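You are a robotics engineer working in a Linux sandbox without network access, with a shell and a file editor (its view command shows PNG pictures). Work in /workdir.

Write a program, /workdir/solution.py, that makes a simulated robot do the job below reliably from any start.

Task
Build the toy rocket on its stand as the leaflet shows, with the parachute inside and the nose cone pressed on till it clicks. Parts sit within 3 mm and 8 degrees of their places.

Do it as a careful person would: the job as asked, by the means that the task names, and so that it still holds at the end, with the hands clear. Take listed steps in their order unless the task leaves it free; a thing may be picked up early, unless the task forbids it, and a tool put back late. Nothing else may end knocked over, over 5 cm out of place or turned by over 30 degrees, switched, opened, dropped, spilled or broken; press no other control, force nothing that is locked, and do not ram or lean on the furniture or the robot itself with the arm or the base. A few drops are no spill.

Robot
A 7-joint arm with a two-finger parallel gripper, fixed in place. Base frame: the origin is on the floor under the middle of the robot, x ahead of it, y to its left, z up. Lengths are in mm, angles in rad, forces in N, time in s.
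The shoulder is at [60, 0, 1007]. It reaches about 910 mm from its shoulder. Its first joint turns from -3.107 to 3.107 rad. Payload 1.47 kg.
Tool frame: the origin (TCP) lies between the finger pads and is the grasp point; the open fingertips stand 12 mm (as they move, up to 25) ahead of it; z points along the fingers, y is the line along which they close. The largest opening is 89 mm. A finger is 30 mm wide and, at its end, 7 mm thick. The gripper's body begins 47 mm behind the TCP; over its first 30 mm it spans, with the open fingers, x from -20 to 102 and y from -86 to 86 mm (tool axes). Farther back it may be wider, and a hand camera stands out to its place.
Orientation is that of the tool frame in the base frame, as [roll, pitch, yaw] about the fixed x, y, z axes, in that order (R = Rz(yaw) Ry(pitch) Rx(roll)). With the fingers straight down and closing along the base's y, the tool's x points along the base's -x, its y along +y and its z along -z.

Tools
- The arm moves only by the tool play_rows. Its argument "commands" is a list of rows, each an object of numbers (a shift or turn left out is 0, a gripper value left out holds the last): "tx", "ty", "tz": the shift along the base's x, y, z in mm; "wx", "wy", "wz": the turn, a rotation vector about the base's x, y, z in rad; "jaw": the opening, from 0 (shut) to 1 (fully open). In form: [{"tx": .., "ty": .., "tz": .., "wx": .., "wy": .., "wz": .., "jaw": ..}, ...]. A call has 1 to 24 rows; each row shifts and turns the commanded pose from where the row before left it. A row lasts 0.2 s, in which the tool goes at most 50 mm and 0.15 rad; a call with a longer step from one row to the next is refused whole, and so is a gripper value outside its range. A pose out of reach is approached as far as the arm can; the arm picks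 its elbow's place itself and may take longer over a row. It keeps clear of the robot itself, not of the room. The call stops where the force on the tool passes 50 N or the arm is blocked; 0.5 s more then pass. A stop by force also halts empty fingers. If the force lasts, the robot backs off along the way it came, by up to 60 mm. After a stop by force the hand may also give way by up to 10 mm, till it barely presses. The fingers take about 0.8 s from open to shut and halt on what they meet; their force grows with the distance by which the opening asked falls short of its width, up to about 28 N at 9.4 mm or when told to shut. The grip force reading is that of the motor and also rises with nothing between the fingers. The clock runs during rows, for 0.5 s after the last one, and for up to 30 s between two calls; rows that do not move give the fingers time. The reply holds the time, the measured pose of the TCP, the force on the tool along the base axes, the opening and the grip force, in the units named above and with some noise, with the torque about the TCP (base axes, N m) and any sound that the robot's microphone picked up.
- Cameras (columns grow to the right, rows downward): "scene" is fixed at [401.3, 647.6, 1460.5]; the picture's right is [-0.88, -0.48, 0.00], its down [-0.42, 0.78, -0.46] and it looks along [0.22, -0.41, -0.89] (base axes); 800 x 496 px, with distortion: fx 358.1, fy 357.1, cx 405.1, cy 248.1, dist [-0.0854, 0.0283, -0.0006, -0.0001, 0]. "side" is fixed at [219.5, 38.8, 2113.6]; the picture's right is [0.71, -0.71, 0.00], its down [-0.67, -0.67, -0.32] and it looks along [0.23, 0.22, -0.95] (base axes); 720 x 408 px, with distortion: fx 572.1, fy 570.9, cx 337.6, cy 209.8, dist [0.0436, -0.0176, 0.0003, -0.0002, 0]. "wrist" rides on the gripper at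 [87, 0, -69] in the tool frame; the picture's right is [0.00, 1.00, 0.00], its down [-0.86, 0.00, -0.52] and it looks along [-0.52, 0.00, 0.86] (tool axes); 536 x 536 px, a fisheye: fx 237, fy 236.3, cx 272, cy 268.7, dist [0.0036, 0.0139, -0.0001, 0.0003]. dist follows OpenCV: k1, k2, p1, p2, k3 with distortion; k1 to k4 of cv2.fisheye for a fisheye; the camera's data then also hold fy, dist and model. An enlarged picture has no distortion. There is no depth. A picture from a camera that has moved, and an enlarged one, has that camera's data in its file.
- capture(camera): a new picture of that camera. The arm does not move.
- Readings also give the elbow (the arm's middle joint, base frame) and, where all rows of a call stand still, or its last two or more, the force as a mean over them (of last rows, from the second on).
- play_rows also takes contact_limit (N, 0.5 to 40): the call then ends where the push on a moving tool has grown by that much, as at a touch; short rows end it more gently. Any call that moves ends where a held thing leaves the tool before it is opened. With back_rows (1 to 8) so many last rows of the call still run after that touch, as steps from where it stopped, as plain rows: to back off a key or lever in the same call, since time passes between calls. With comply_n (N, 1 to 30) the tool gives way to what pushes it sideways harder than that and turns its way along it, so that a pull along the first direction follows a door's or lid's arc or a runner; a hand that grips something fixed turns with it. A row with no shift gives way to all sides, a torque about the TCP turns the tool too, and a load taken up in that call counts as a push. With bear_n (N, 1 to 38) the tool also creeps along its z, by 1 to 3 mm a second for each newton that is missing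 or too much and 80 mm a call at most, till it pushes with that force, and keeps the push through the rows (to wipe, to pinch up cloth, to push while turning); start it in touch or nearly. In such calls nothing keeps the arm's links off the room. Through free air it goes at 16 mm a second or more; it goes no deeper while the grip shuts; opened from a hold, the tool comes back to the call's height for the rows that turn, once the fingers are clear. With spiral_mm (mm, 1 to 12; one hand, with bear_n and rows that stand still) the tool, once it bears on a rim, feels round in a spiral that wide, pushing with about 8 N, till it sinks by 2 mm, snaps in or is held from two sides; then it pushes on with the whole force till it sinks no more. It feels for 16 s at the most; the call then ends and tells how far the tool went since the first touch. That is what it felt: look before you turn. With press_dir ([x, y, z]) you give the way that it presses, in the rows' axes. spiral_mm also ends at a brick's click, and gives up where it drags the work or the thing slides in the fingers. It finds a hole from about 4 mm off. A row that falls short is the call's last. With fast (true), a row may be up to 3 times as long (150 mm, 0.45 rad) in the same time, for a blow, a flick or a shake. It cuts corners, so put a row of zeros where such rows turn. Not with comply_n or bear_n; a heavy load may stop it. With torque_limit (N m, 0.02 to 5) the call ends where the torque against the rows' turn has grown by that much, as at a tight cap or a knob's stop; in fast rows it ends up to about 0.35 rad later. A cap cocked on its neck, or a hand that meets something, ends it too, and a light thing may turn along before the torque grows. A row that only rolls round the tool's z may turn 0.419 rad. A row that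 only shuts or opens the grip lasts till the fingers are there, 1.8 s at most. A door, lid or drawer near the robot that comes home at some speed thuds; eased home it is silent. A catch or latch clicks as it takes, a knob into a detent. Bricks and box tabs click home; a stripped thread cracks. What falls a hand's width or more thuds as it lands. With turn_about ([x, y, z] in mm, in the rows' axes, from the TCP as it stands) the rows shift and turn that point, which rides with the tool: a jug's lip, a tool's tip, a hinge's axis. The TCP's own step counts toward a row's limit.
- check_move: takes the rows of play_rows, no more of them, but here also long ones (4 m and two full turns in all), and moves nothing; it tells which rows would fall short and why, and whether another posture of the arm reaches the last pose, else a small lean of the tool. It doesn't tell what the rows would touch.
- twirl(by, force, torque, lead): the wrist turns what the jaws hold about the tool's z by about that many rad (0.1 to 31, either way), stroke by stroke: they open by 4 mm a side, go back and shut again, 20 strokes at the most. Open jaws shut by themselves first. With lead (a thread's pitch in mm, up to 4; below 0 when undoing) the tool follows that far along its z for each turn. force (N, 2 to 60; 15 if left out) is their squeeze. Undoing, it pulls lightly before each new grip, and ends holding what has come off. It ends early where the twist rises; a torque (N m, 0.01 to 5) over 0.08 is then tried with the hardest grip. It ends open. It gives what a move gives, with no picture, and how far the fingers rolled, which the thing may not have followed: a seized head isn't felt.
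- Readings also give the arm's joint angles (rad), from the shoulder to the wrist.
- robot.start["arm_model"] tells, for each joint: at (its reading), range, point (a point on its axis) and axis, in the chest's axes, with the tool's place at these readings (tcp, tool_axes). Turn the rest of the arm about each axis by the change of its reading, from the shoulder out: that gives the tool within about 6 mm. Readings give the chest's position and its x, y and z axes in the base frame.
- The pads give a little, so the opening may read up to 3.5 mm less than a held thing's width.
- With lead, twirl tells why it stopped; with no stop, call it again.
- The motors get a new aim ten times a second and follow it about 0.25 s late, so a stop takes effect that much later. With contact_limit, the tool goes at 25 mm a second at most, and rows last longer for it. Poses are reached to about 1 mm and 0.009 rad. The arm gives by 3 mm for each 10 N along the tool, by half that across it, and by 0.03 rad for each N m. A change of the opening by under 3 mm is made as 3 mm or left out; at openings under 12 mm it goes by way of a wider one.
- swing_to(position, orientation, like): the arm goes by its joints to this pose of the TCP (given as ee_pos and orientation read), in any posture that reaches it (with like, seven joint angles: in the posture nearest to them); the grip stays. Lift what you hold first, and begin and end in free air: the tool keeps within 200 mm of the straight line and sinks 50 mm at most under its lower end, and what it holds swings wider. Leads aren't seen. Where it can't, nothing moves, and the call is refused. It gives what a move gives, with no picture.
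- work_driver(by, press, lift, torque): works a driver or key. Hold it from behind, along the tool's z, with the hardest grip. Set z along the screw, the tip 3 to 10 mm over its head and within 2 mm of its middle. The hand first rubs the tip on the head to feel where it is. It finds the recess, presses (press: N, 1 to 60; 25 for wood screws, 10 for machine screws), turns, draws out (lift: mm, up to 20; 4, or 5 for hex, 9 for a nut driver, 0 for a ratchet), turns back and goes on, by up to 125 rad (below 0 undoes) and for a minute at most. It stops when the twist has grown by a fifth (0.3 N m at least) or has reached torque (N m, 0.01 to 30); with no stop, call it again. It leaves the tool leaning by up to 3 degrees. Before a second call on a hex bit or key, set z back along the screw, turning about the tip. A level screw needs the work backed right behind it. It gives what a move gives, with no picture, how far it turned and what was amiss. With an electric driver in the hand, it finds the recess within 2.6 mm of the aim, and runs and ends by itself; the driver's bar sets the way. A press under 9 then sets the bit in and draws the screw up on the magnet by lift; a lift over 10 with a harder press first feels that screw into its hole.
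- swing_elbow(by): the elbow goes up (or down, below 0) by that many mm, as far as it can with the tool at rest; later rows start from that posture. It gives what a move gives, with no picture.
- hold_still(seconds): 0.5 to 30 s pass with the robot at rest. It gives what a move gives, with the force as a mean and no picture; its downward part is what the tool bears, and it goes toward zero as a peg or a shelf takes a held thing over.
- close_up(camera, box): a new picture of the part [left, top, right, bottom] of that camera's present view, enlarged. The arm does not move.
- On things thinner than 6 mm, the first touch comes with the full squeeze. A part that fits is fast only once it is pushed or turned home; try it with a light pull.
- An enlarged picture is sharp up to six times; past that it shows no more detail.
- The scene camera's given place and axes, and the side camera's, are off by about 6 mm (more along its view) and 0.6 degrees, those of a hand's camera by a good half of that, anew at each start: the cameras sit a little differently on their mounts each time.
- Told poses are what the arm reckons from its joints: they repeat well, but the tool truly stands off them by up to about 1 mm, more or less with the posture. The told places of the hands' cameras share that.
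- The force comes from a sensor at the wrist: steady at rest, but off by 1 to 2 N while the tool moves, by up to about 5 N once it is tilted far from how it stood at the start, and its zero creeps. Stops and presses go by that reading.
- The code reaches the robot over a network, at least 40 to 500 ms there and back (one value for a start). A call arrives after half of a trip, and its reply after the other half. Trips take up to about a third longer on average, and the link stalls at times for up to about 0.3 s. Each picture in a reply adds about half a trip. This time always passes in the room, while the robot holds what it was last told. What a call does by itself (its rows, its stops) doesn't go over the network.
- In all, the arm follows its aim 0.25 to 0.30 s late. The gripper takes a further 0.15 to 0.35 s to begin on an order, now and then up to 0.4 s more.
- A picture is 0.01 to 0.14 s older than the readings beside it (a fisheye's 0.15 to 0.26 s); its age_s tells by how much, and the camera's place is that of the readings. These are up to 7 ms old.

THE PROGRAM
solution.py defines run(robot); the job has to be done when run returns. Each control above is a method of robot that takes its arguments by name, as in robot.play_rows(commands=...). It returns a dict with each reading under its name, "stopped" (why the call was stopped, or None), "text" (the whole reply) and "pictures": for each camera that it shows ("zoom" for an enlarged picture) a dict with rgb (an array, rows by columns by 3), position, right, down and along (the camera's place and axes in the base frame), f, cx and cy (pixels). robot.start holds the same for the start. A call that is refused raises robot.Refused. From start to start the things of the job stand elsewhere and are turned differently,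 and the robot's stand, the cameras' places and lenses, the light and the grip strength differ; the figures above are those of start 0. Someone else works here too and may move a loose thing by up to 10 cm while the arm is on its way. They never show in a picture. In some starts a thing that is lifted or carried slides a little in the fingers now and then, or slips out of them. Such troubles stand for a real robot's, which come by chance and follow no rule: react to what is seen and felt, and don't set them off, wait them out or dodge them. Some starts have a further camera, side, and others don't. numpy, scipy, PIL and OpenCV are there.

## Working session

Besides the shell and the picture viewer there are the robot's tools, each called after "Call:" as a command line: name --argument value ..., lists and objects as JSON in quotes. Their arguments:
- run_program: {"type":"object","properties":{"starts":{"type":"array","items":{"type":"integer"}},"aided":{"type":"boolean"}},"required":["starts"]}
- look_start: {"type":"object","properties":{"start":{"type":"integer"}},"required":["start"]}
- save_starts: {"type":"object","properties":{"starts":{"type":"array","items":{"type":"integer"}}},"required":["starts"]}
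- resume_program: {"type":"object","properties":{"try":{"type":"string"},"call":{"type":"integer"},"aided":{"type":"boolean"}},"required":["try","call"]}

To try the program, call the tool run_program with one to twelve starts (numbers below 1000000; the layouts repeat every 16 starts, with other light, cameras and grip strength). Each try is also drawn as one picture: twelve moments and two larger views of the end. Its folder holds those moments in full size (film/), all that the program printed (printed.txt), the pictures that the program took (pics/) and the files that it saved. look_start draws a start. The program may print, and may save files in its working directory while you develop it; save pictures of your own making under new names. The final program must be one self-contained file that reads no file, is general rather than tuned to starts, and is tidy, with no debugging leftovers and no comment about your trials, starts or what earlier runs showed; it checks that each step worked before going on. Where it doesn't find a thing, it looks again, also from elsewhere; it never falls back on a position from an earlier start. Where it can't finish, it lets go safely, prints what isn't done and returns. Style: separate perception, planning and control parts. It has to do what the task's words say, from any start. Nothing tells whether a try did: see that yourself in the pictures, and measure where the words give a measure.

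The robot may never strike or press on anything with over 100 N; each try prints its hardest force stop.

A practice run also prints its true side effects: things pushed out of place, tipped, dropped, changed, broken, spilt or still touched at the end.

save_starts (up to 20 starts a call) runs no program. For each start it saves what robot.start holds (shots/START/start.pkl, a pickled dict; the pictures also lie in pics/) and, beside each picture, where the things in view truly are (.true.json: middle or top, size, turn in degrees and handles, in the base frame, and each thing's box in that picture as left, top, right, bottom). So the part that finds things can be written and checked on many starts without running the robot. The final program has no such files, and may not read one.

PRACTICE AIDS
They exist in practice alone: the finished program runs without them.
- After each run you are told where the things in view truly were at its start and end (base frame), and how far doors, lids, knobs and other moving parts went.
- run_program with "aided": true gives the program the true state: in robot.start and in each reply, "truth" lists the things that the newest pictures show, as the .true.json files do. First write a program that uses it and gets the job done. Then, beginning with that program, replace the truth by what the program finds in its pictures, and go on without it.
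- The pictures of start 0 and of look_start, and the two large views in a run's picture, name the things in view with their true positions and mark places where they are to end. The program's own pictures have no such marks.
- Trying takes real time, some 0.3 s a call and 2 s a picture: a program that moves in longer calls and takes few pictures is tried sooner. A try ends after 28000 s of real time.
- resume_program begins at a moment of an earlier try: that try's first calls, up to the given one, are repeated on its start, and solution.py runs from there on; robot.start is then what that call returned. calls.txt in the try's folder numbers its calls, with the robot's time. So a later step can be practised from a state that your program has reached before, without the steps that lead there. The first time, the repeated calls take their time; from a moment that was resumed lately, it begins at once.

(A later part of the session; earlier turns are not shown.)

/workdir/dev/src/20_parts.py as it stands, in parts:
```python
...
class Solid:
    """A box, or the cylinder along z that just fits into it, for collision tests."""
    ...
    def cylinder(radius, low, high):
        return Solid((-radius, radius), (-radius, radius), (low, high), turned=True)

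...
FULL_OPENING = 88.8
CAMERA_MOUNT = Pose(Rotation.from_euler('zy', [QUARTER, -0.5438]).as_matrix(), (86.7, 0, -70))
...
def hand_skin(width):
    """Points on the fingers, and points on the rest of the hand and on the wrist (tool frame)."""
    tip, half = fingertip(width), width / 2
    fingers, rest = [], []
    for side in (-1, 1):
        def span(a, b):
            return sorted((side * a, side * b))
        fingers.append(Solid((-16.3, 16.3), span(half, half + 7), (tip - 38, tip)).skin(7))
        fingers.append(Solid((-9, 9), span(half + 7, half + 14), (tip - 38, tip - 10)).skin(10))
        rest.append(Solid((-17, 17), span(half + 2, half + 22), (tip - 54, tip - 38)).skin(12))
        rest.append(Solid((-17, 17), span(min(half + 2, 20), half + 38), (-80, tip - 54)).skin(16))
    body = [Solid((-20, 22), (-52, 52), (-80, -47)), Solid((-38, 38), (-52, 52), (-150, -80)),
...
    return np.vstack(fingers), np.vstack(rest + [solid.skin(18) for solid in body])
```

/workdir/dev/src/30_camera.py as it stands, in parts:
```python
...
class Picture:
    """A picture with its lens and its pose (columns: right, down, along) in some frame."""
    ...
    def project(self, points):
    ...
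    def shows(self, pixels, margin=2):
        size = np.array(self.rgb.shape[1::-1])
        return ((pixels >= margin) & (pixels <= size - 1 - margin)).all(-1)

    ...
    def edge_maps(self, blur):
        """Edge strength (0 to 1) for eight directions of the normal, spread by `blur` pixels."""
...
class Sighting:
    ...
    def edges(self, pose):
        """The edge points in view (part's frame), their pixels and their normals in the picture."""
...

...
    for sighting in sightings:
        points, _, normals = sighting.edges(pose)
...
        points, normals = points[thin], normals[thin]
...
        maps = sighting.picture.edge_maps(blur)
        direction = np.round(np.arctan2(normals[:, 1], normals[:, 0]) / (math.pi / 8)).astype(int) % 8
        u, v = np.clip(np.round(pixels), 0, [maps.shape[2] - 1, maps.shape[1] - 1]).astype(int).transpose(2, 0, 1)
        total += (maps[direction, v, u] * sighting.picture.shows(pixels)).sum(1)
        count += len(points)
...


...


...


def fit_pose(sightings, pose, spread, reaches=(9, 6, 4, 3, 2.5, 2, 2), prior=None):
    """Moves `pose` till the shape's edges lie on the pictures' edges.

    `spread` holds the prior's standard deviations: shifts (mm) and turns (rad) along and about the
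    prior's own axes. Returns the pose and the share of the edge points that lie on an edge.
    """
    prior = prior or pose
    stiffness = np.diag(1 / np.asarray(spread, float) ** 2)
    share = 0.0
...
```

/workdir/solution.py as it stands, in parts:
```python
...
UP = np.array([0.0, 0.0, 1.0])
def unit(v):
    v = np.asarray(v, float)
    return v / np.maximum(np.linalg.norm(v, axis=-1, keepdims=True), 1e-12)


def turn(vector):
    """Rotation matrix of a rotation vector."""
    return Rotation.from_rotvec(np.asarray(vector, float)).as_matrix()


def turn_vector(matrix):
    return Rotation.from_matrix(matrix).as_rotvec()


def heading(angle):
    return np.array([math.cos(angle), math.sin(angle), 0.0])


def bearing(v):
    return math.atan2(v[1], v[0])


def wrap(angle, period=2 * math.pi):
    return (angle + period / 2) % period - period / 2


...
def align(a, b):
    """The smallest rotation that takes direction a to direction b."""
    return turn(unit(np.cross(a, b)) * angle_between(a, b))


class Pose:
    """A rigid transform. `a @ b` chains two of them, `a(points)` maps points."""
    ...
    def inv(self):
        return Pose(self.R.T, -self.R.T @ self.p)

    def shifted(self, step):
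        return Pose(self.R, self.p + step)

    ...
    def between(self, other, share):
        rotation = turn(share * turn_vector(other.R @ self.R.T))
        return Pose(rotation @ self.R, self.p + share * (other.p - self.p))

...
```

View /workdir/view/m.png

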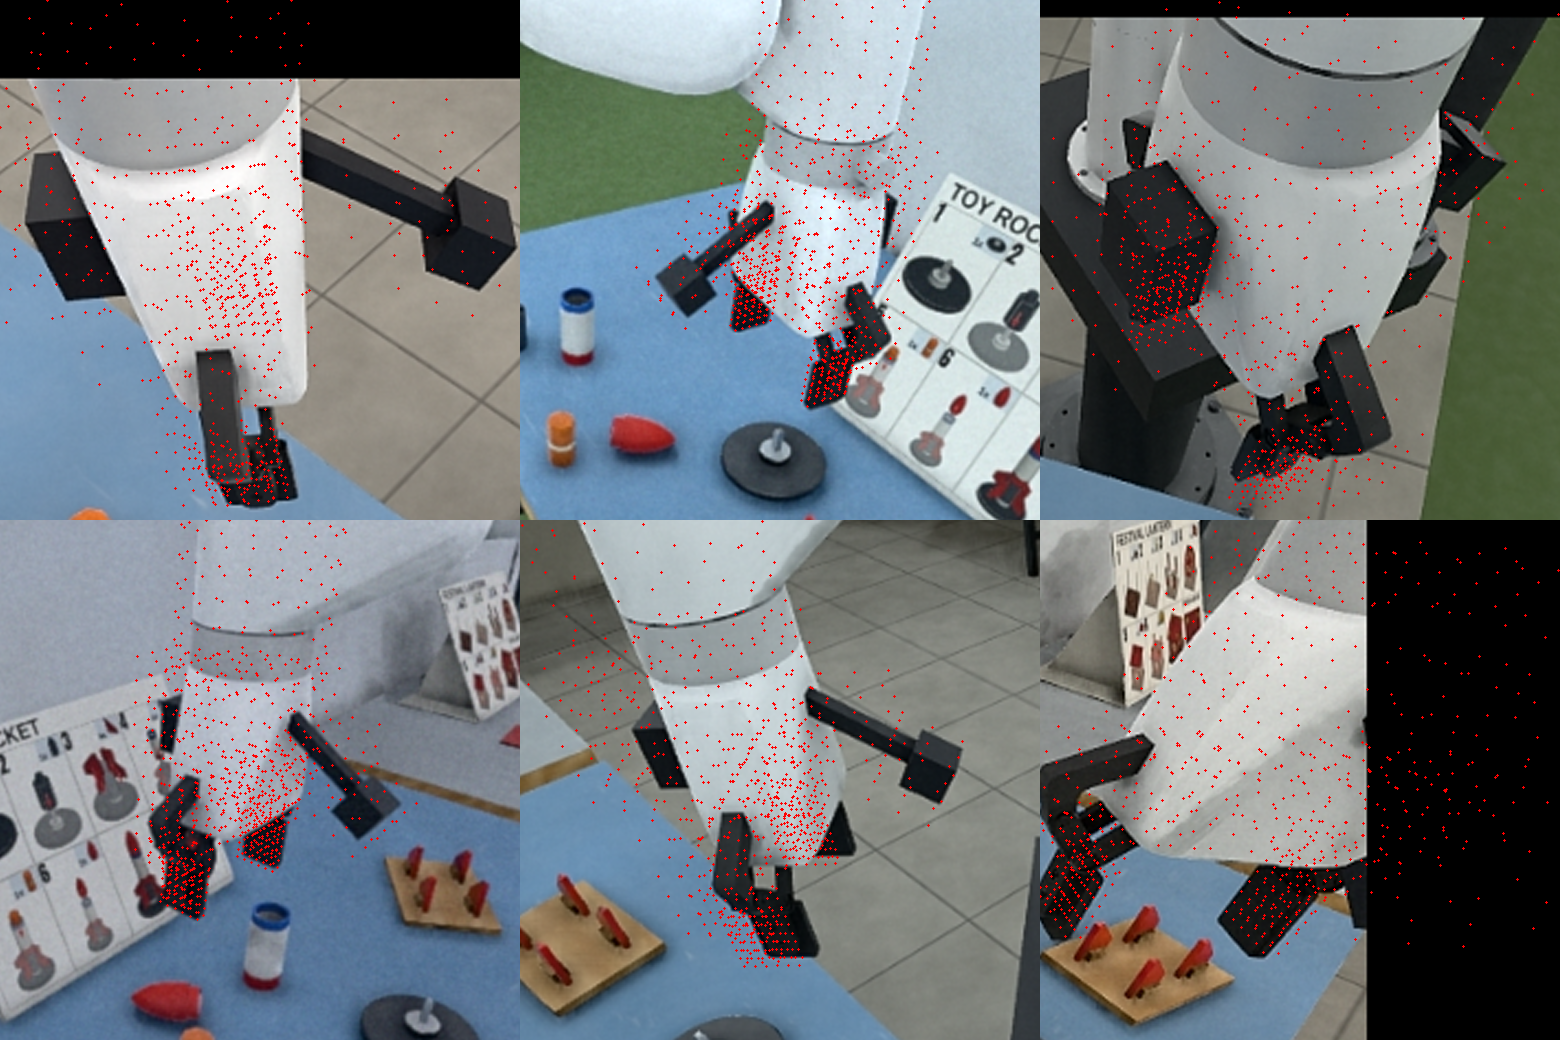

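```bash
cd /workdir/dev; ls src; python3 - <<'EOF'
s=open('src/20_parts.py').read()
s=s.replace("Solid((-17, 17), (-17, 17), (-34, 2), pose=CAMERA_MOUNT), Solid((38, 90), (-8, 8), (-135, -95)),","Solid((-14, 14), (-14, 14), (-16, 14), pose=CAMERA_MOUNT), Solid((38, 80), (-6, 6), (-125, -80)),")
s=s.replace("Solid((-72, -38), (-24, 24), (-150, -85)), Solid.cylinder(48, -290, -150)]","Solid((-62, -38), (-20, 20), (-135, -78)), Solid.cylinder(46, -290, -150)]")
open('src/20_parts.py','w').write(s)
EOF
cat > src/50_kinematics.py <<'EOF'
# ======================================================================================
# Planning: reach, clearance and routes
# ======================================================================================

SHOULDER = np.array([60.0, 0.0, 1007.0])
DOWNWARD = np.diag([1.0, -1.0, -1.0])


def azimuth(point):
    return bearing(point - SHOULDER)


def radius(point):
    return math.hypot(*(point - SHOULDER)[:2])


def stance_of(pose, near_twist=0.0):
    """A tool pose as (x, y, z, lean about the outward line, lean about the sideways line, twist).

    The angles count from the line that runs out from the shoulder, so the twist goes with the
    last joint, and a straight line between two stances never winds the wrist past its end.
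    """
    local = turn(-UP * azimuth(pose.p)) @ pose.R
    lean = align(-UP, local[:, 2])
    twist = bearing((lean.T @ local)[:, 0])
    return np.r_[pose.p, turn_vector(lean)[:2], near_twist + wrap(twist - near_twist)]


def pose_of(stance):
    point = np.asarray(stance[:3], float)
    return Pose(turn(UP * azimuth(point)) @ turn([stance[3], stance[4], 0]) @ turn(UP * stance[5]) @ DOWNWARD, point)


class Kinematics:
    """The arm's joints, from the model that the robot gives."""

    def __init__(self, start):
        model = start['arm_model']
        chest = np.array(start['chest position'], float)
        self.rest, self.limits = np.array(model['at']), np.array(model['range']) + [0.04, -0.04]
        self.points, self.axes = np.array(model['point']) + chest, unit(model['axis'])
        self.tool = Pose(Rotation.from_matrix(np.array(model['tool_axes']).T).as_matrix(), model['tcp'] + chest)

    def forward(self, joints):
        """The tool's pose, and a point and the axis of each joint."""
        turns = turn(self.axes * (joints - self.rest)[:, None])
        R, p, points, axes = np.eye(3), np.zeros(3), [], []
        for rotation, point, axis in zip(turns, self.points, self.axes):
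            points.append(R @ point + p)
            axes.append(R @ axis)
            R = R @ rotation
            p = points[-1] - R @ point
        return Pose(R, p) @ self.tool, np.array(points), np.array(axes)

    def solve(self, pose, joints, rounds=25):
        """Joint angles near the given ones for a pose, and by how much (about mm) they miss it."""
        joints, miss = np.array(joints, float), np.inf
        for _ in range(rounds):
            tool, points, axes = self.forward(joints)
            error = np.r_[pose.p - tool.p, 300 * turn_vector(pose.R @ tool.R.T)]
            miss = np.linalg.norm(error)
            if miss < 0.5:
                break
            jacobian = np.c_[np.cross(axes, tool.p - points), 300 * axes].T
            for _ in range(2):
                step = jacobian.T @ np.linalg.solve(jacobian @ jacobian.T + 150 * np.eye(6), error)
                stuck = ((joints <= self.limits[:, 0]) & (step < 0)) | ((joints >= self.limits[:, 1]) & (step > 0))
                if not stuck.any():
                    break
                jacobian[:, stuck] = 0
            joints = np.clip(joints + step / max(1, np.abs(step).max() / 0.4), *self.limits.T)
        return joints, miss

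    def posture(self, pose, spare=6.0):
        """Elbow-up joint angles for a pose, or None if it is not in easy reach."""
        if np.linalg.norm(pose.p - 247 * pose.axis - SHOULDER) > 725:
            return None
        goal = stance_of(pose)
        joints = np.array([azimuth(pose.p), 0.2, 0, 1.9, 0, math.pi - 2.1, np.clip(-goal[5], -3, 3)])
        home = stance_of(self.forward(joints)[0], goal[5])
        for share in (0.25, 0.5, 0.75):
            joints, _ = self.solve(pose_of(home + share * (goal - home)), joints, 3)
        joints, miss = self.solve(pose, joints)
        points = self.forward(joints)[1]
        stretch = np.linalg.norm(points[5] - points[1])
        easy = abs(joints[2]) < 1.5 and joints[1] < 1.4 and 185 < stretch < 648.9 - spare
        return joints if miss < 1.0 and easy else None


EOF
cat > src/70_arm.py <<'EOF'
# ======================================================================================
# Control: the arm, the jaws and the cameras
# ======================================================================================

class Trouble(Exception):
    """A step did not work out."""


def blend(start, goal, speed):
    """Poses, one a row, from one stance to another, starting and ending gently."""
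    a, b = pose_of(start), pose_of(goal)
    swing = abs(goal[5] - start[5] + azimuth(b.p) - azimuth(a.p)) + 1.3 * np.linalg.norm((goal - start)[3:5])
    length = max(np.linalg.norm(b.p - a.p) / speed, swing / 0.125)
    speeds = [1.0] * math.ceil(length) if length < 0.3 else [0.3, 0.7] + [1.0] * max(0, math.ceil(length - 2)) + [0.7, 0.3]
    return [pose_of(start + share * (goal - start)) for share in np.cumsum(speeds) / sum(speeds)]


class Arm:
    """Moves the tool, and keeps the last readings."""

    def __init__(self, robot):
        self.robot = robot
        self.reading = robot.start
        self.aim = self.pose
        self.heard = ''

    @property
    def pose(self):
        return Pose(Rotation.from_euler('xyz', self.reading['orientation']).as_matrix(), self.reading['ee_pos'])

    @property
    def joints(self):
        return np.array(self.reading['joint angles'], float)

    @property
    def stance(self):
        q = self.joints
        return stance_of(self.aim, q[0] + q[2] - q[6] - azimuth(self.aim.p) if abs(q[6]) > 2 else 0.0)

    @property
    def width(self):
        return float(self.reading['width'])

    @property
    def force(self):
        return np.array(self.reading.get('mean force', self.reading['ft_force']), float)

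    def call(self, control, **arguments):
        try:
            self.reading = getattr(self.robot, control)(**arguments)
        except self.robot.Refused as refusal:
            raise Trouble(f'{control} was refused: {refusal}')
        self.heard += self.reading['text'].lower()
        return self.reading['stopped']

    def play(self, poses, opening=None, rest=1, **options):
        """Runs through the poses, one a row. Returns why it was stopped, or None."""
        rows, last = [], self.aim
        for pose in poses:
            step = np.r_[pose.p - last.p, turn_vector(pose.R @ last.R.T)]
            count = max(1, math.ceil(np.linalg.norm(step[:3]) / 49), math.ceil(np.linalg.norm(step[3:]) / 0.148))
            rows += [dict(zip(('tx', 'ty', 'tz', 'wx', 'wy', 'wz'), (step / count).tolist())) for _ in range(count)]
            last = pose
        if opening is not None:
            rows[0]['jaw'] = min(1.0, opening / FULL_OPENING)
        rows += [{'tx': 0.0}] * rest
        size = math.ceil(len(rows) / math.ceil(len(rows) / 24))
        for first in range(0, len(rows), size):
            stopped = self.call('play_rows', commands=rows[first:first + size], **options)
            if not stopped and 'out of reach' in self.reading['text']:
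                stopped = 'out of reach'
            if stopped:
                self.aim = self.pose
                return stopped
        self.aim = last if options else last.between(self.pose, 0.3)
        return None

    def slide(self, goal, speed, **options):
        """A short straight move at `speed` mm a row."""
        count = max(1, math.ceil(np.linalg.norm(goal.p - self.aim.p) / speed),
                    math.ceil(np.linalg.norm(turn_vector(goal.R @ self.aim.R.T)) / 0.08))
        return self.play([self.aim.between(goal, (k + 1) / count) for k in range(count)], **options)

    def settle(self, goal, point, tolerance):
        """Nudges the tool till a point of the tool frame stands right over its place at `goal`.

        The joints move in steps that are worth most of a millimetre, so this takes a few tries.
        """
        for attempt in range(8):
            error = goal(point) - self.pose(point)
            if math.hypot(error[0], error[1]) < tolerance * (1 + 0.12 * attempt) and abs(error[2]) < 1.2:
                return
            wobble = UP * 0.5 * (-1) ** attempt
            self.play([self.aim.shifted(0.7 * error * [1, 1, 0.6] + wobble)])

    def set_jaws(self, opening):
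        self.call('play_rows', commands=[{'jaw': min(1.0, opening / FULL_OPENING)}])

    def wait(self, seconds=0.5):
        self.call('hold_still', seconds=seconds)

    def raise_elbow(self):
        """Brings the elbow back up when it has wandered to the side."""
        q = self.joints
        if abs(q[2]) > 0.7 and abs(q[6]) < 2.3 and q[1] > 0.15:
            self.call('swing_elbow', by=200)


class Eyes:
    """Takes pictures and gives them their best known pose in the base frame."""

    def __init__(self, robot, arm):
        self.robot, self.arm = robot, arm
        self.lens = robot.start['pictures']['wrist']
        self.mount = CAMERA_MOUNT
        self.offsets = []

    def _posed(self, data):
        """The hand camera's picture, and the tool's pose when it was taken."""
        tool = Picture(data).pose @ CAMERA_MOUNT.inv()
        self.offsets = self.offsets[-11:] + [self.arm.pose.p - tool.p]
        tool = tool.shifted(np.median(self.offsets, axis=0))
        return Picture(data, tool @ self.mount), tool

    def whole(self, camera='wrist'):
        data = self.robot.capture(camera=camera)['pictures'][camera]
        return self._posed(data)[0] if camera == 'wrist' else Picture(data)

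    def close(self, points, margin):
        """An enlarged picture of these points (base frame) and of `margin` mm around them."""
        view = Picture(self.lens, self.arm.pose @ self.mount)
        pixels = view.project(points)
        pixels = pixels[view.shows(pixels)]
        if not len(pixels):
            raise Trouble('the place is out of the hand camera\'s view')
        pad = margin * view.focal[0] / np.linalg.norm(np.mean(points, axis=0) - view.pose.p)
        middle = (pixels.min(0) + pixels.max(0)) / 2
        half = max((pixels.max(0) - pixels.min(0)).max() / 2 + pad, 45)
        box = np.clip(np.r_[middle - half, middle + half], 0, view.rgb.shape[0] - 1)
        return self._posed(self.robot.close_up(camera='wrist', box=box.round().tolist())['pictures']['zoom'])


EOF
python3 - <<'EOF'
s=open('src/30_camera.py').read()
a=s.index('def edge_scores'); b=s.index('def fit_pose')
s=s[:a]+'''def edge_scores(sightings, pose, shifts, blur):
    """How well the shape's edges lie on the pictures' edges, for each of many shifts of its pose."""
    total, count = np.zeros(len(shifts)), 0
    for sighting in sightings:
        points, _, normals = sighting.edges(pose)
        thin = slice(None, None, max(1, len(points) // 160))
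        points, normals = points[thin], normals[thin]
        pixels = sighting.picture.project(pose(points) + shifts[:, None])
        maps = sighting.picture.edge_maps(blur)
        direction = np.round(np.arctan2(normals[:, 1], normals[:, 0]) / (math.pi / 8)).astype(int) % 8
        u, v = np.clip(np.round(pixels), 0, [maps.shape[2] - 1, maps.shape[1] - 1]).astype(int).transpose(2, 0, 1)
        total += (maps[direction, v, u] * sighting.picture.shows(pixels)).sum(1)
        count += len(points)
    return total / max(count, 20)


def shift_grid(reach, step, *directions):
    """Shifts of up to `reach` mm along each of the directions."""
    ticks = np.arange(-round(reach / step), round(reach / step) + 1) * step
    return np.stack(np.meshgrid(*[ticks] * len(directions)), -1).reshape(-1, len(directions)) @ np.array(directions)


def best_match(sightings, poses, shifts, blur):
    """The best of the poses, each tried with all the shifts."""
    scores = np.array([edge_scores(sightings, pose, shifts, blur) for pose in poses])
    which, shift = np.unravel_index(np.argmax(scores), scores.shape)
    return poses[which].shifted(shifts[shift])


'''+s[b:]
open('src/30_camera.py','w').write(s)
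EOF
cat > build.sh <<'EOF'
#!/bin/bash
# usage: build.sh [extra file appended after the sources]
cd /workdir/dev; cat src/*.py $1 > /workdir/solution.py; python3 -m py_compile /workdir/solution.py
EOF
chmod +x build.sh
cat > x_collect.py <<'EOF'
def run(robot):
    import pickle
    arm=Arm(robot); eyes=Eyes(robot,arm); log=[]
    def keep(name,pic): log.append(dict(name=name,pic=pic.data,ee=arm.reading['ee_pos'],ori=arm.reading['orientation'],width=arm.width,q=arm.joints))
    s=arm.stance; print('stance',s,arm.joints)
    up=s.copy(); up[2]=max(s[2],1050); arm.play(blend(s,up,45))
    az0=azimuth(arm.pose.p)
    fan=[-35,0,35,70] if az0<0.3 else [70,35,0,-35]
    for i,a in enumerate(np.radians(fan)):
        goal=np.r_[(SHOULDER+430*heading(a))[:2],1050,0,-0.6,0]
        print(arm.play(blend(arm.stance,goal,45),rest=2),arm.joints,arm.pose.p,arm.pose.axis)
        keep(f'wide{i}',eyes.whole())
        if i in (1,2):
            for g in (-1,1):
                keep(f'finger{i}_{g}',eyes.close(arm.pose(np.array([[15,g*52,10],[-15,g*44,10],[-15,g*44,-22],[8,g*58,-24]])),9)[0])
    keep('scene',eyes.whole('scene'))
    pickle.dump(log,open('log.pkl','wb'))
EOF
./build.sh x_collect.py
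```

```text
00_head.py
10_geometry.py
20_parts.py
30_camera.py
```

Call:
run_program --starts '[16,17,18,19,20,21,22,23]'

```text
start 16: the program ran to its end; ended at 16 s after 15 calls; force stops 0; side effects: none; picture: runs/008_start16/film.png
truly, at the start (base frame, mm): rocket stand middle [438.0, 677.0, 768.0], turned 8.0 degrees; tail section middle [432.0, 241.0, 776.0], turned -119.0 degrees; rocket fin middle [606.0, 178.0, 778.0], turned -47.0 degrees; rocket fin middle [653.0, 221.0, 778.0], turned -47.0 degrees; rocket fin middle [663.0, 116.0, 778.0], turned -47.0 degrees; rocket fin middle [710.0, 159.0, 778.0], turned -47.0 degrees; body tube middle [422.0, 502.0, 787.0], turned 139.0 degrees; rolled parachute middle [336.0, 565.0, 771.0], turned 167.0 degrees; nose cone middle [309.0, 334.0, 759.0], turned -97.0 degrees
truly, at the end (base frame, mm): rocket stand middle [438.0, 677.0, 768.0], turned 8.0 degrees; tail section middle [432.0, 241.0, 776.0], turned -119.0 degrees; rocket fin middle [606.0, 178.0, 778.0], turned -47.0 degrees; rocket fin middle [653.0, 221.0, 778.0], turned -47.0 degrees; rocket fin middle [663.0, 116.0, 778.0], turned -47.0 degrees; rocket fin middle [710.0, 159.0, 778.0], turned -47.0 degrees; body tube middle [422.0, 502.0, 787.0], turned 139.0 degrees; rolled parachute middle [336.0, 565.0, 771.0], turned 167.0 degrees; nose cone middle [309.0, 334.0, 759.0], turned -97.0 degrees
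stance [ 1.12500000e+02  4.94700000e+02  1.08050000e+03  4.36332915e-05
 -4.05002758e-04  1.67811816e+00] [ 1.45   0.066  0.016  1.637 -0.002  1.438 -1.677]
None [ 1.121 -0.576  0.094  2.569  0.105  0.552 -0.08 ] [ 207.3  404.5 1049.2] [ 0.19098426  0.52872964 -0.82702478]
None [ 0.684 -0.578 -0.072  2.571 -0.075  0.55   0.058] [ 412.5  246.4 1049.8] [ 0.46004311  0.32454222 -0.82645791]
None [ 0.229 -0.592 -0.216  2.569 -0.229  0.56   0.168] [ 4.9000e+02 -3.0000e-01  1.0501e+03] [ 0.5646437   0.00446335 -0.82532271]
None [-0.209 -0.62  -0.372  2.559 -0.414  0.595  0.302] [ 411.5 -246.1 1050. ] [ 0.46279307 -0.32204387 -0.8258997 ]

start 17: the program ran to its end; ended at 25 s after 15 calls; force stops 0; side effects: none; picture: runs/008_start17/film.png
truly, at the start (base frame, mm): rocket stand middle [426.0, 325.0, 768.0], turned -51.0 degrees; tail section middle [332.0, 397.0, 776.0], turned 64.0 degrees; rocket fin middle [538.0, 145.0, 778.0], turned -49.0 degrees; rocket fin middle [587.0, 187.0, 778.0], turned -49.0 degrees; rocket fin middle [594.0, 82.0, 778.0], turned -49.0 degrees; rocket fin middle [642.0, 124.0, 778.0], turned -49.0 degrees; body tube middle [342.0, 571.0, 787.0], turned 151.0 degrees; rolled parachute middle [226.0, 427.0, 771.0], turned 74.0 degrees; nose cone middle [245.0, 522.0, 759.0], turned -64.0 degrees; fin holder middle [589.0, 136.0, 752.0], turned -49.0 degrees
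truly, at the end (base frame, mm): rocket stand middle [426.0, 325.0, 768.0], turned -51.0 degrees; tail section middle [332.0, 397.0, 776.0], turned 64.0 degrees; rocket fin middle [538.0, 145.0, 778.0], turned -49.0 degrees; rocket fin middle [587.0, 187.0, 778.0], turned -49.0 degrees; rocket fin middle [594.0, 82.0, 778.0], turned -49.0 degrees; rocket fin middle [642.0, 124.0, 778.0], turned -49.0 degrees; body tube middle [342.0, 571.0, 787.0], turned 151.0 degrees; rolled parachute middle [226.0, 427.0, 771.0], turned 74.0 degrees; nose cone middle [245.0, 522.0, 759.0], turned -64.0 degrees; leaflet middle [626.0, 458.0, 873.0], turned -59.0 degrees
stance [ 4.63200000e+02 -1.33000000e+01  9.93500000e+02 -4.07074103e-04
 -1.48920389e-05 -3.10502584e+00] [ 1.461  1.096 -2.032  2.128  0.929  1.665  2.327]
None [ 1.887  0.691 -2.566  2.539  0.656  0.674 -0.476] [ 412.3 -245.4 1050.1] [ 0.46410051 -0.3244982  -0.82420363]
None [ 1.929  1.075 -2.26   2.468  1.166  1.11  -0.82 ] [4.8970e+02 1.0000e+00 1.0502e+03] [ 0.56218051 -0.00165743 -0.82701289]
None [ 2.054  1.623 -2.318  2.44   1.534  1.754 -0.935] [ 412.4  247.2 1050. ] [ 0.46158364  0.32667315 -0.82475766]
out of reach [ 2.051  2.046 -2.637  2.477  1.841  2.367 -0.885] [ 240.5  379.  1050.2] [ 0.2435613   0.50482479 -0.82814843]

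start 18: the program ran to its end; ended at 18 s after 15 calls; force stops 0; side effects: none; picture: runs/008_start18/film.png
truly, at the start (base frame, mm): rocket stand middle [443.0, 303.0, 768.0], turned 43.0 degrees; tail section middle [256.0, 251.0, 776.0], turned 65.0 degrees; rocket fin middle [614.0, 217.0, 778.0], turned -17.0 degrees; rocket fin middle [633.0, 279.0, 778.0], turned -17.0 degrees; rocket fin middle [694.0, 192.0, 778.0], turned -17.0 degrees; rocket fin middle [713.0, 253.0, 778.0], turned -17.0 degrees; body tube middle [328.0, 528.0, 787.0], turned -157.0 degrees; rolled parachute middle [299.0, 461.0, 771.0], turned -3.0 degrees; nose cone middle [216.0, 375.0, 759.0], turned -51.0 degrees; fin holder middle [662.0, 236.0, 752.0], turned -17.0 degrees
truly, at the end (base frame, mm): rocket stand middle [443.0, 303.0, 768.0], turned 43.0 degrees; tail section middle [256.0, 251.0, 776.0], turned 65.0 degrees; rocket fin middle [614.0, 217.0, 778.0], turned -17.0 degrees; rocket fin middle [633.0, 279.0, 778.0], turned -17.0 degrees; rocket fin middle [694.0, 192.0, 778.0], turned -17.0 degrees; rocket fin middle [713.0, 253.0, 778.0], turned -17.0 degrees; body tube middle [328.0, 528.0, 787.0], turned -157.0 degrees; rolled parachute middle [299.0, 461.0, 771.0], turned -3.0 degrees; nose cone middle [216.0, 375.0, 759.0], turned -51.0 degrees
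stance [ 4.33200000e+02  1.33700000e+02  1.00770000e+03 -1.23177106e-03
 -1.68344226e-03  2.79799130e+00] [ 1.63  -0.639 -1.031  2.169 -0.55   1.367 -2.32 ]
None [ 1.292 -0.581 -0.066  2.574 -0.07   0.548  0.052] [ 206.8  403.8 1049.8] [ 0.1909454   0.53226136 -0.82476524]
None [ 0.866 -0.595 -0.241  2.567 -0.265  0.562  0.194] [ 412.2  246.6 1050.3] [ 0.46284376  0.32628598 -0.82420454]
None [ 0.422 -0.62  -0.387  2.552 -0.435  0.607  0.325] [4.8970e+02 4.0000e-01 1.0499e+03] [ 0.56050374 -0.00271367 -0.82814745]
None [-2.000e-03 -6.740e-01 -5.450e-01  2.539e+00 -6.250e-01  6.610e-01
  4.610e-01] [ 412.1 -246.3 1049.8] [ 0.45974411 -0.32639486 -0.82589451]

start 19: the program ran to its end; ended at 16 s after 15 calls; force stops 0; side effects: none; picture: runs/008_start19/film.png
truly, at the start (base frame, mm): rocket stand middle [473.0, 423.0, 768.0], turned 48.0 degrees; tail section middle [246.0, 431.0, 776.0], turned -156.0 degrees; rocket fin middle [505.0, 101.0, 778.0], turned -50.0 degrees; rocket fin middle [555.0, 142.0, 778.0], turned -50.0 degrees; rocket fin middle [559.0, 37.0, 778.0], turned -50.0 degrees; rocket fin middle [608.0, 77.0, 778.0], turned -50.0 degrees; body tube middle [338.0, 542.0, 787.0], turned 72.0 degrees; rolled parachute middle [590.0, 253.0, 771.0], turned -138.0 degrees; nose cone middle [379.0, 341.0, 759.0], turned -12.0 degrees
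truly, at the end (base frame, mm): rocket stand middle [473.0, 423.0, 768.0], turned 48.0 degrees; tail section middle [246.0, 431.0, 776.0], turned -156.0 degrees; rocket fin middle [505.0, 101.0, 778.0], turned -50.0 degrees; rocket fin middle [555.0, 142.0, 778.0], turned -50.0 degrees; rocket fin middle [559.0, 37.0, 778.0], turned -50.0 degrees; rocket fin middle [608.0, 77.0, 778.0], turned -50.0 degrees; body tube middle [338.0, 542.0, 787.0], turned 72.0 degrees; rolled parachute middle [590.0, 253.0, 771.0], turned -138.0 degrees; nose cone middle [379.0, 341.0, 759.0], turned -12.0 degrees
stance [ 1.22100000e+02  4.91400000e+02  9.88500000e+02 -5.12362614e-05
  4.04111301e-04  1.69691093e+00] [ 1.442  0.072  0.002  1.894  0.     1.176 -1.696]
None [ 1.115 -0.585  0.101  2.574  0.112  0.55  -0.08 ] [ 206.5  403.2 1050.4] [ 0.19310794  0.5323511  -0.82420363]
None [ 0.682 -0.585 -0.068  2.58  -0.077  0.543  0.056] [ 411.7  245.8 1049.6] [ 0.46484465  0.32630466 -0.8230703 ]
None [ 0.222 -0.59  -0.209  2.567 -0.234  0.564  0.169] [ 4.8960e+02 -5.0000e-01  1.0499e+03] [ 0.56382146 -0.00190119 -0.82589451]
None [-0.209 -0.618 -0.375  2.557 -0.412  0.597  0.3  ] [ 411.4 -247.5 1050. ] [ 0.46207602 -0.32307419 -0.8258988 ]

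start 20: the program ran to its end; ended at 19 s after 15 calls; force stops 0; side effects: none; picture: runs/008_start20/film.png
truly, at the start (base frame, mm): rocket stand middle [393.0, -195.0, 768.0], turned -71.0 degrees; tail section middle [361.0, -52.0, 776.0], turned -68.0 degrees; rocket fin middle [443.0, -474.0, 778.0], turned -56.0 degrees; rocket fin middle [496.0, -439.0, 778.0], turned -56.0 degrees; rocket fin middle [490.0, -544.0, 778.0], turned -56.0 degrees; rocket fin middle [543.0, -509.0, 778.0], turned -56.0 degrees; body tube middle [568.0, -165.0, 787.0], turned 9.0 degrees; rolled parachute middle [525.0, 22.0, 771.0], turned -4.0 degrees; nose cone middle [610.0, -40.0, 760.0], turned 84.0 degrees
truly, at the end (base frame, mm): rocket stand middle [393.0, -195.0, 768.0], turned -71.0 degrees; tail section middle [361.0, -52.0, 776.0], turned -68.0 degrees; rocket fin middle [443.0, -474.0, 778.0], turned -56.0 degrees; rocket fin middle [496.0, -439.0, 778.0], turned -56.0 degrees; rocket fin middle [490.0, -544.0, 778.0], turned -56.0 degrees; rocket fin middle [543.0, -509.0, 778.0], turned -56.0 degrees; body tube middle [568.0, -165.0, 787.0], turned 9.0 degrees; rolled parachute middle [525.0, 22.0, 771.0], turned -4.0 degrees; nose cone middle [610.0, -40.0, 760.0], turned 84.0 degrees
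stance [ 3.90800000e+02  2.49000000e+01  1.08400000e+03  4.06148091e-04
 -3.12222034e-05  3.06486961e+00] [ 1.3   -0.843 -0.77   2.129 -0.55   1.672 -2.475]
None [ 0.005 -0.679 -0.548  2.541 -0.63   0.66   0.466] [ 412.6 -245.  1050.5] [ 0.46484465 -0.32630466 -0.8230703 ]
None [ 0.45  -0.625 -0.41   2.55  -0.459  0.609  0.339] [4.9070e+02 8.0000e-01 1.0503e+03] [ 5.63818001e-01  6.62618373e-04 -8.25898797e-01]
None [ 0.878 -0.592 -0.25   2.562 -0.271  0.571  0.204] [ 412.3  246.9 1050.3] [ 0.45886835  0.3247915  -0.82701289]
None [ 1.311 -0.578 -0.084  2.567 -0.099  0.552  0.077] [ 207.3  404.7 1051.1] [ 0.1955324   0.5297074  -0.82533457]

start 21: the program ran to its end; ended at 21 s after 15 calls; force stops 0; side effects: none; picture: runs/008_start21/film.png
truly, at the start (base frame, mm): rocket stand middle [474.0, 331.0, 768.0], turned -142.0 degrees; tail section middle [383.0, 604.0, 776.0], turned 114.0 degrees; rocket fin middle [516.0, 25.0, 778.0], turned -25.0 degrees; rocket fin middle [542.0, 83.0, 778.0], turned -25.0 degrees; rocket fin middle [592.0, -10.0, 778.0], turned -25.0 degrees; rocket fin middle [619.0, 49.0, 778.0], turned -25.0 degrees; body tube middle [407.0, 464.0, 787.0], turned 100.0 degrees; rolled parachute middle [662.0, 252.0, 771.0], turned 134.0 degrees; nose cone middle [365.0, 262.0, 759.0], turned 131.0 degrees; fin holder middle [566.0, 37.0, 752.0], turned -25.0 degrees; leaflet middle [655.0, 480.0, 873.0], turned -47.0 degrees
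truly, at the end (base frame, mm): rocket stand middle [474.0, 331.0, 768.0], turned -142.0 degrees; tail section middle [383.0, 604.0, 776.0], turned 114.0 degrees; rocket fin middle [516.0, 25.0, 778.0], turned -25.0 degrees; rocket fin middle [542.0, 83.0, 778.0], turned -25.0 degrees; rocket fin middle [592.0, -10.0, 778.0], turned -25.0 degrees; rocket fin middle [619.0, 49.0, 778.0], turned -25.0 degrees; body tube middle [407.0, 464.0, 787.0], turned 100.0 degrees; rolled parachute middle [662.0, 252.0, 771.0], turned 134.0 degrees; nose cone middle [365.0, 262.0, 759.0], turned 131.0 degrees; fin holder middle [566.0, 37.0, 752.0], turned -25.0 degrees
stance [ 4.26700000e+02  2.41500000e+02  1.02700000e+03 -4.95090678e-04
  3.25766016e-04  2.55961922e+00] [ 5.920e-01 -1.330e-01 -1.000e-02  2.012e+00 -2.000e-03  1.262e+00
 -2.557e+00]
None [ 0.621 -0.674  0.539  2.543  0.62   0.654 -0.457] [ 207.   403.5 1049.7] [ 0.19204285  0.53273625 -0.82420363]
None [ 0.178 -0.623  0.4    2.55   0.436  0.607 -0.323] [ 411.8  247.  1050.8] [ 0.46269964  0.31930975 -0.82701289]
None [-0.237 -0.593  0.223  2.567  0.243  0.564 -0.178] [4.8970e+02 6.0000e-01 1.0502e+03] [ 0.56464176 -0.00159265 -0.82533457]
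None [-0.682 -0.579  0.068  2.571  0.077  0.552 -0.054] [ 412.1 -246.3 1050.4] [ 0.4629026  -0.32189972 -0.82589451]

start 22: the program ran to its end; ended at 17 s after 15 calls; force stops 0; side effects: none; picture: runs/008_start22/film.png
truly, at the start (base frame, mm): rocket stand middle [535.0, 245.0, 768.0], turned 148.0 degrees; tail section middle [471.0, 84.0, 776.0], turned -137.0 degrees; rocket fin middle [678.0, 51.0, 778.0], turned -11.0 degrees; rocket fin middle [690.0, 114.0, 778.0], turned -11.0 degrees; rocket fin middle [760.0, 35.0, 778.0], turned -11.0 degrees; rocket fin middle [772.0, 97.0, 778.0], turned -11.0 degrees; body tube middle [351.0, 207.0, 787.0], turned 96.0 degrees; rolled parachute middle [472.0, 382.0, 771.0], turned 97.0 degrees; nose cone middle [405.0, 495.0, 760.0], turned -36.0 degrees
truly, at the end (base frame, mm): rocket stand middle [535.0, 245.0, 768.0], turned 148.0 degrees; tail section middle [471.0, 84.0, 776.0], turned -137.0 degrees; rocket fin middle [678.0, 51.0, 778.0], turned -11.0 degrees; rocket fin middle [690.0, 114.0, 778.0], turned -11.0 degrees; rocket fin middle [760.0, 35.0, 778.0], turned -11.0 degrees; rocket fin middle [772.0, 97.0, 778.0], turned -11.0 degrees; body tube middle [351.0, 207.0, 787.0], turned 96.0 degrees; rolled parachute middle [472.0, 382.0, 771.0], turned 97.0 degrees; nose cone middle [405.0, 495.0, 760.0], turned -36.0 degrees
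stance [ 4.02900000e+02  2.27400000e+02  1.06880000e+03  4.93780437e-04
 -3.27748620e-04  2.55560939e+00] [ 0.852 -0.236 -0.234  1.99  -0.056  1.382 -2.506]
None [ 0.77  -0.628  0.415  2.557  0.473  0.604 -0.349] [ 207.4  403.5 1048.7] [ 0.1909454   0.53226136 -0.82476524]
None [ 0.339 -0.597  0.255  2.569  0.286  0.564 -0.211] [ 412.6  245.9 1049.3] [ 0.46471729  0.3236118  -0.82420461]
None [-0.093 -0.579  0.086  2.571  0.105  0.55  -0.084] [ 4.8990e+02 -3.0000e-01  1.0497e+03] [ 0.56380883  0.00328409 -0.8258988 ]
None [-0.531 -0.579 -0.079  2.573 -0.077  0.55   0.056] [ 411.8 -247.  1049. ] [ 0.46187231 -0.3204857  -0.82702049]

start 23: the program ran to its end; ended at 19 s after 15 calls; force stops 0; side effects: none; picture: runs/008_start23/film.png
truly, at the start (base frame, mm): rocket stand middle [587.0, 165.0, 768.0], turned -86.0 degrees; tail section middle [544.0, 9.0, 776.0], turned 71.0 degrees; rocket fin middle [647.0, -25.0, 778.0], turned -44.0 degrees; rocket fin middle [691.0, 21.0, 778.0], turned -44.0 degrees; rocket fin middle [708.0, -83.0, 778.0], turned -44.0 degrees; rocket fin middle [752.0, -37.0, 778.0], turned -44.0 degrees; body tube middle [469.0, 344.0, 787.0], turned 5.0 degrees; rolled parachute middle [378.0, 217.0, 771.0], turned -100.0 degrees; nose cone middle [648.0, 343.0, 759.0], turned 42.0 degrees
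truly, at the end (base frame, mm): rocket stand middle [587.0, 165.0, 768.0], turned -86.0 degrees; tail section middle [544.0, 9.0, 776.0], turned 71.0 degrees; rocket fin middle [647.0, -25.0, 778.0], turned -44.0 degrees; rocket fin middle [691.0, 21.0, 778.0], turned -44.0 degrees; rocket fin middle [708.0, -83.0, 778.0], turned -44.0 degrees; rocket fin middle [752.0, -37.0, 778.0], turned -44.0 degrees; body tube middle [469.0, 344.0, 787.0], turned 5.0 degrees; rolled parachute middle [378.0, 217.0, 771.0], turned -100.0 degrees; nose cone middle [648.0, 343.0, 759.0], turned 42.0 degrees
stance [3.62100000e+02 1.48600000e+02 1.01020000e+03 1.41700425e-03
 1.53079612e-03 2.68286074e+00] [ 1.119 -0.572 -0.538  2.36  -0.29   1.3   -2.407]
None [ 0.904 -0.602  0.291  2.562  0.333  0.579 -0.251] [ 207.9  403.3 1049.9] [ 0.187692    0.52991398 -0.82702049]
None [ 0.466 -0.579  0.134  2.569  0.161  0.552 -0.122] [ 413.2  246.7 1050.3] [ 0.45926874  0.32850366 -0.82532271]
None [ 0.016 -0.576 -0.014  2.571 -0.021  0.546  0.014] [ 4.9060e+02 -5.0000e-01  1.0501e+03] [ 0.56464489 -0.00246336 -0.82533029]
None [-0.426 -0.585 -0.175  2.567 -0.19   0.557  0.141] [ 412.5 -246.9 1050.1] [ 0.46342614 -0.32402385 -0.82476951]
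```

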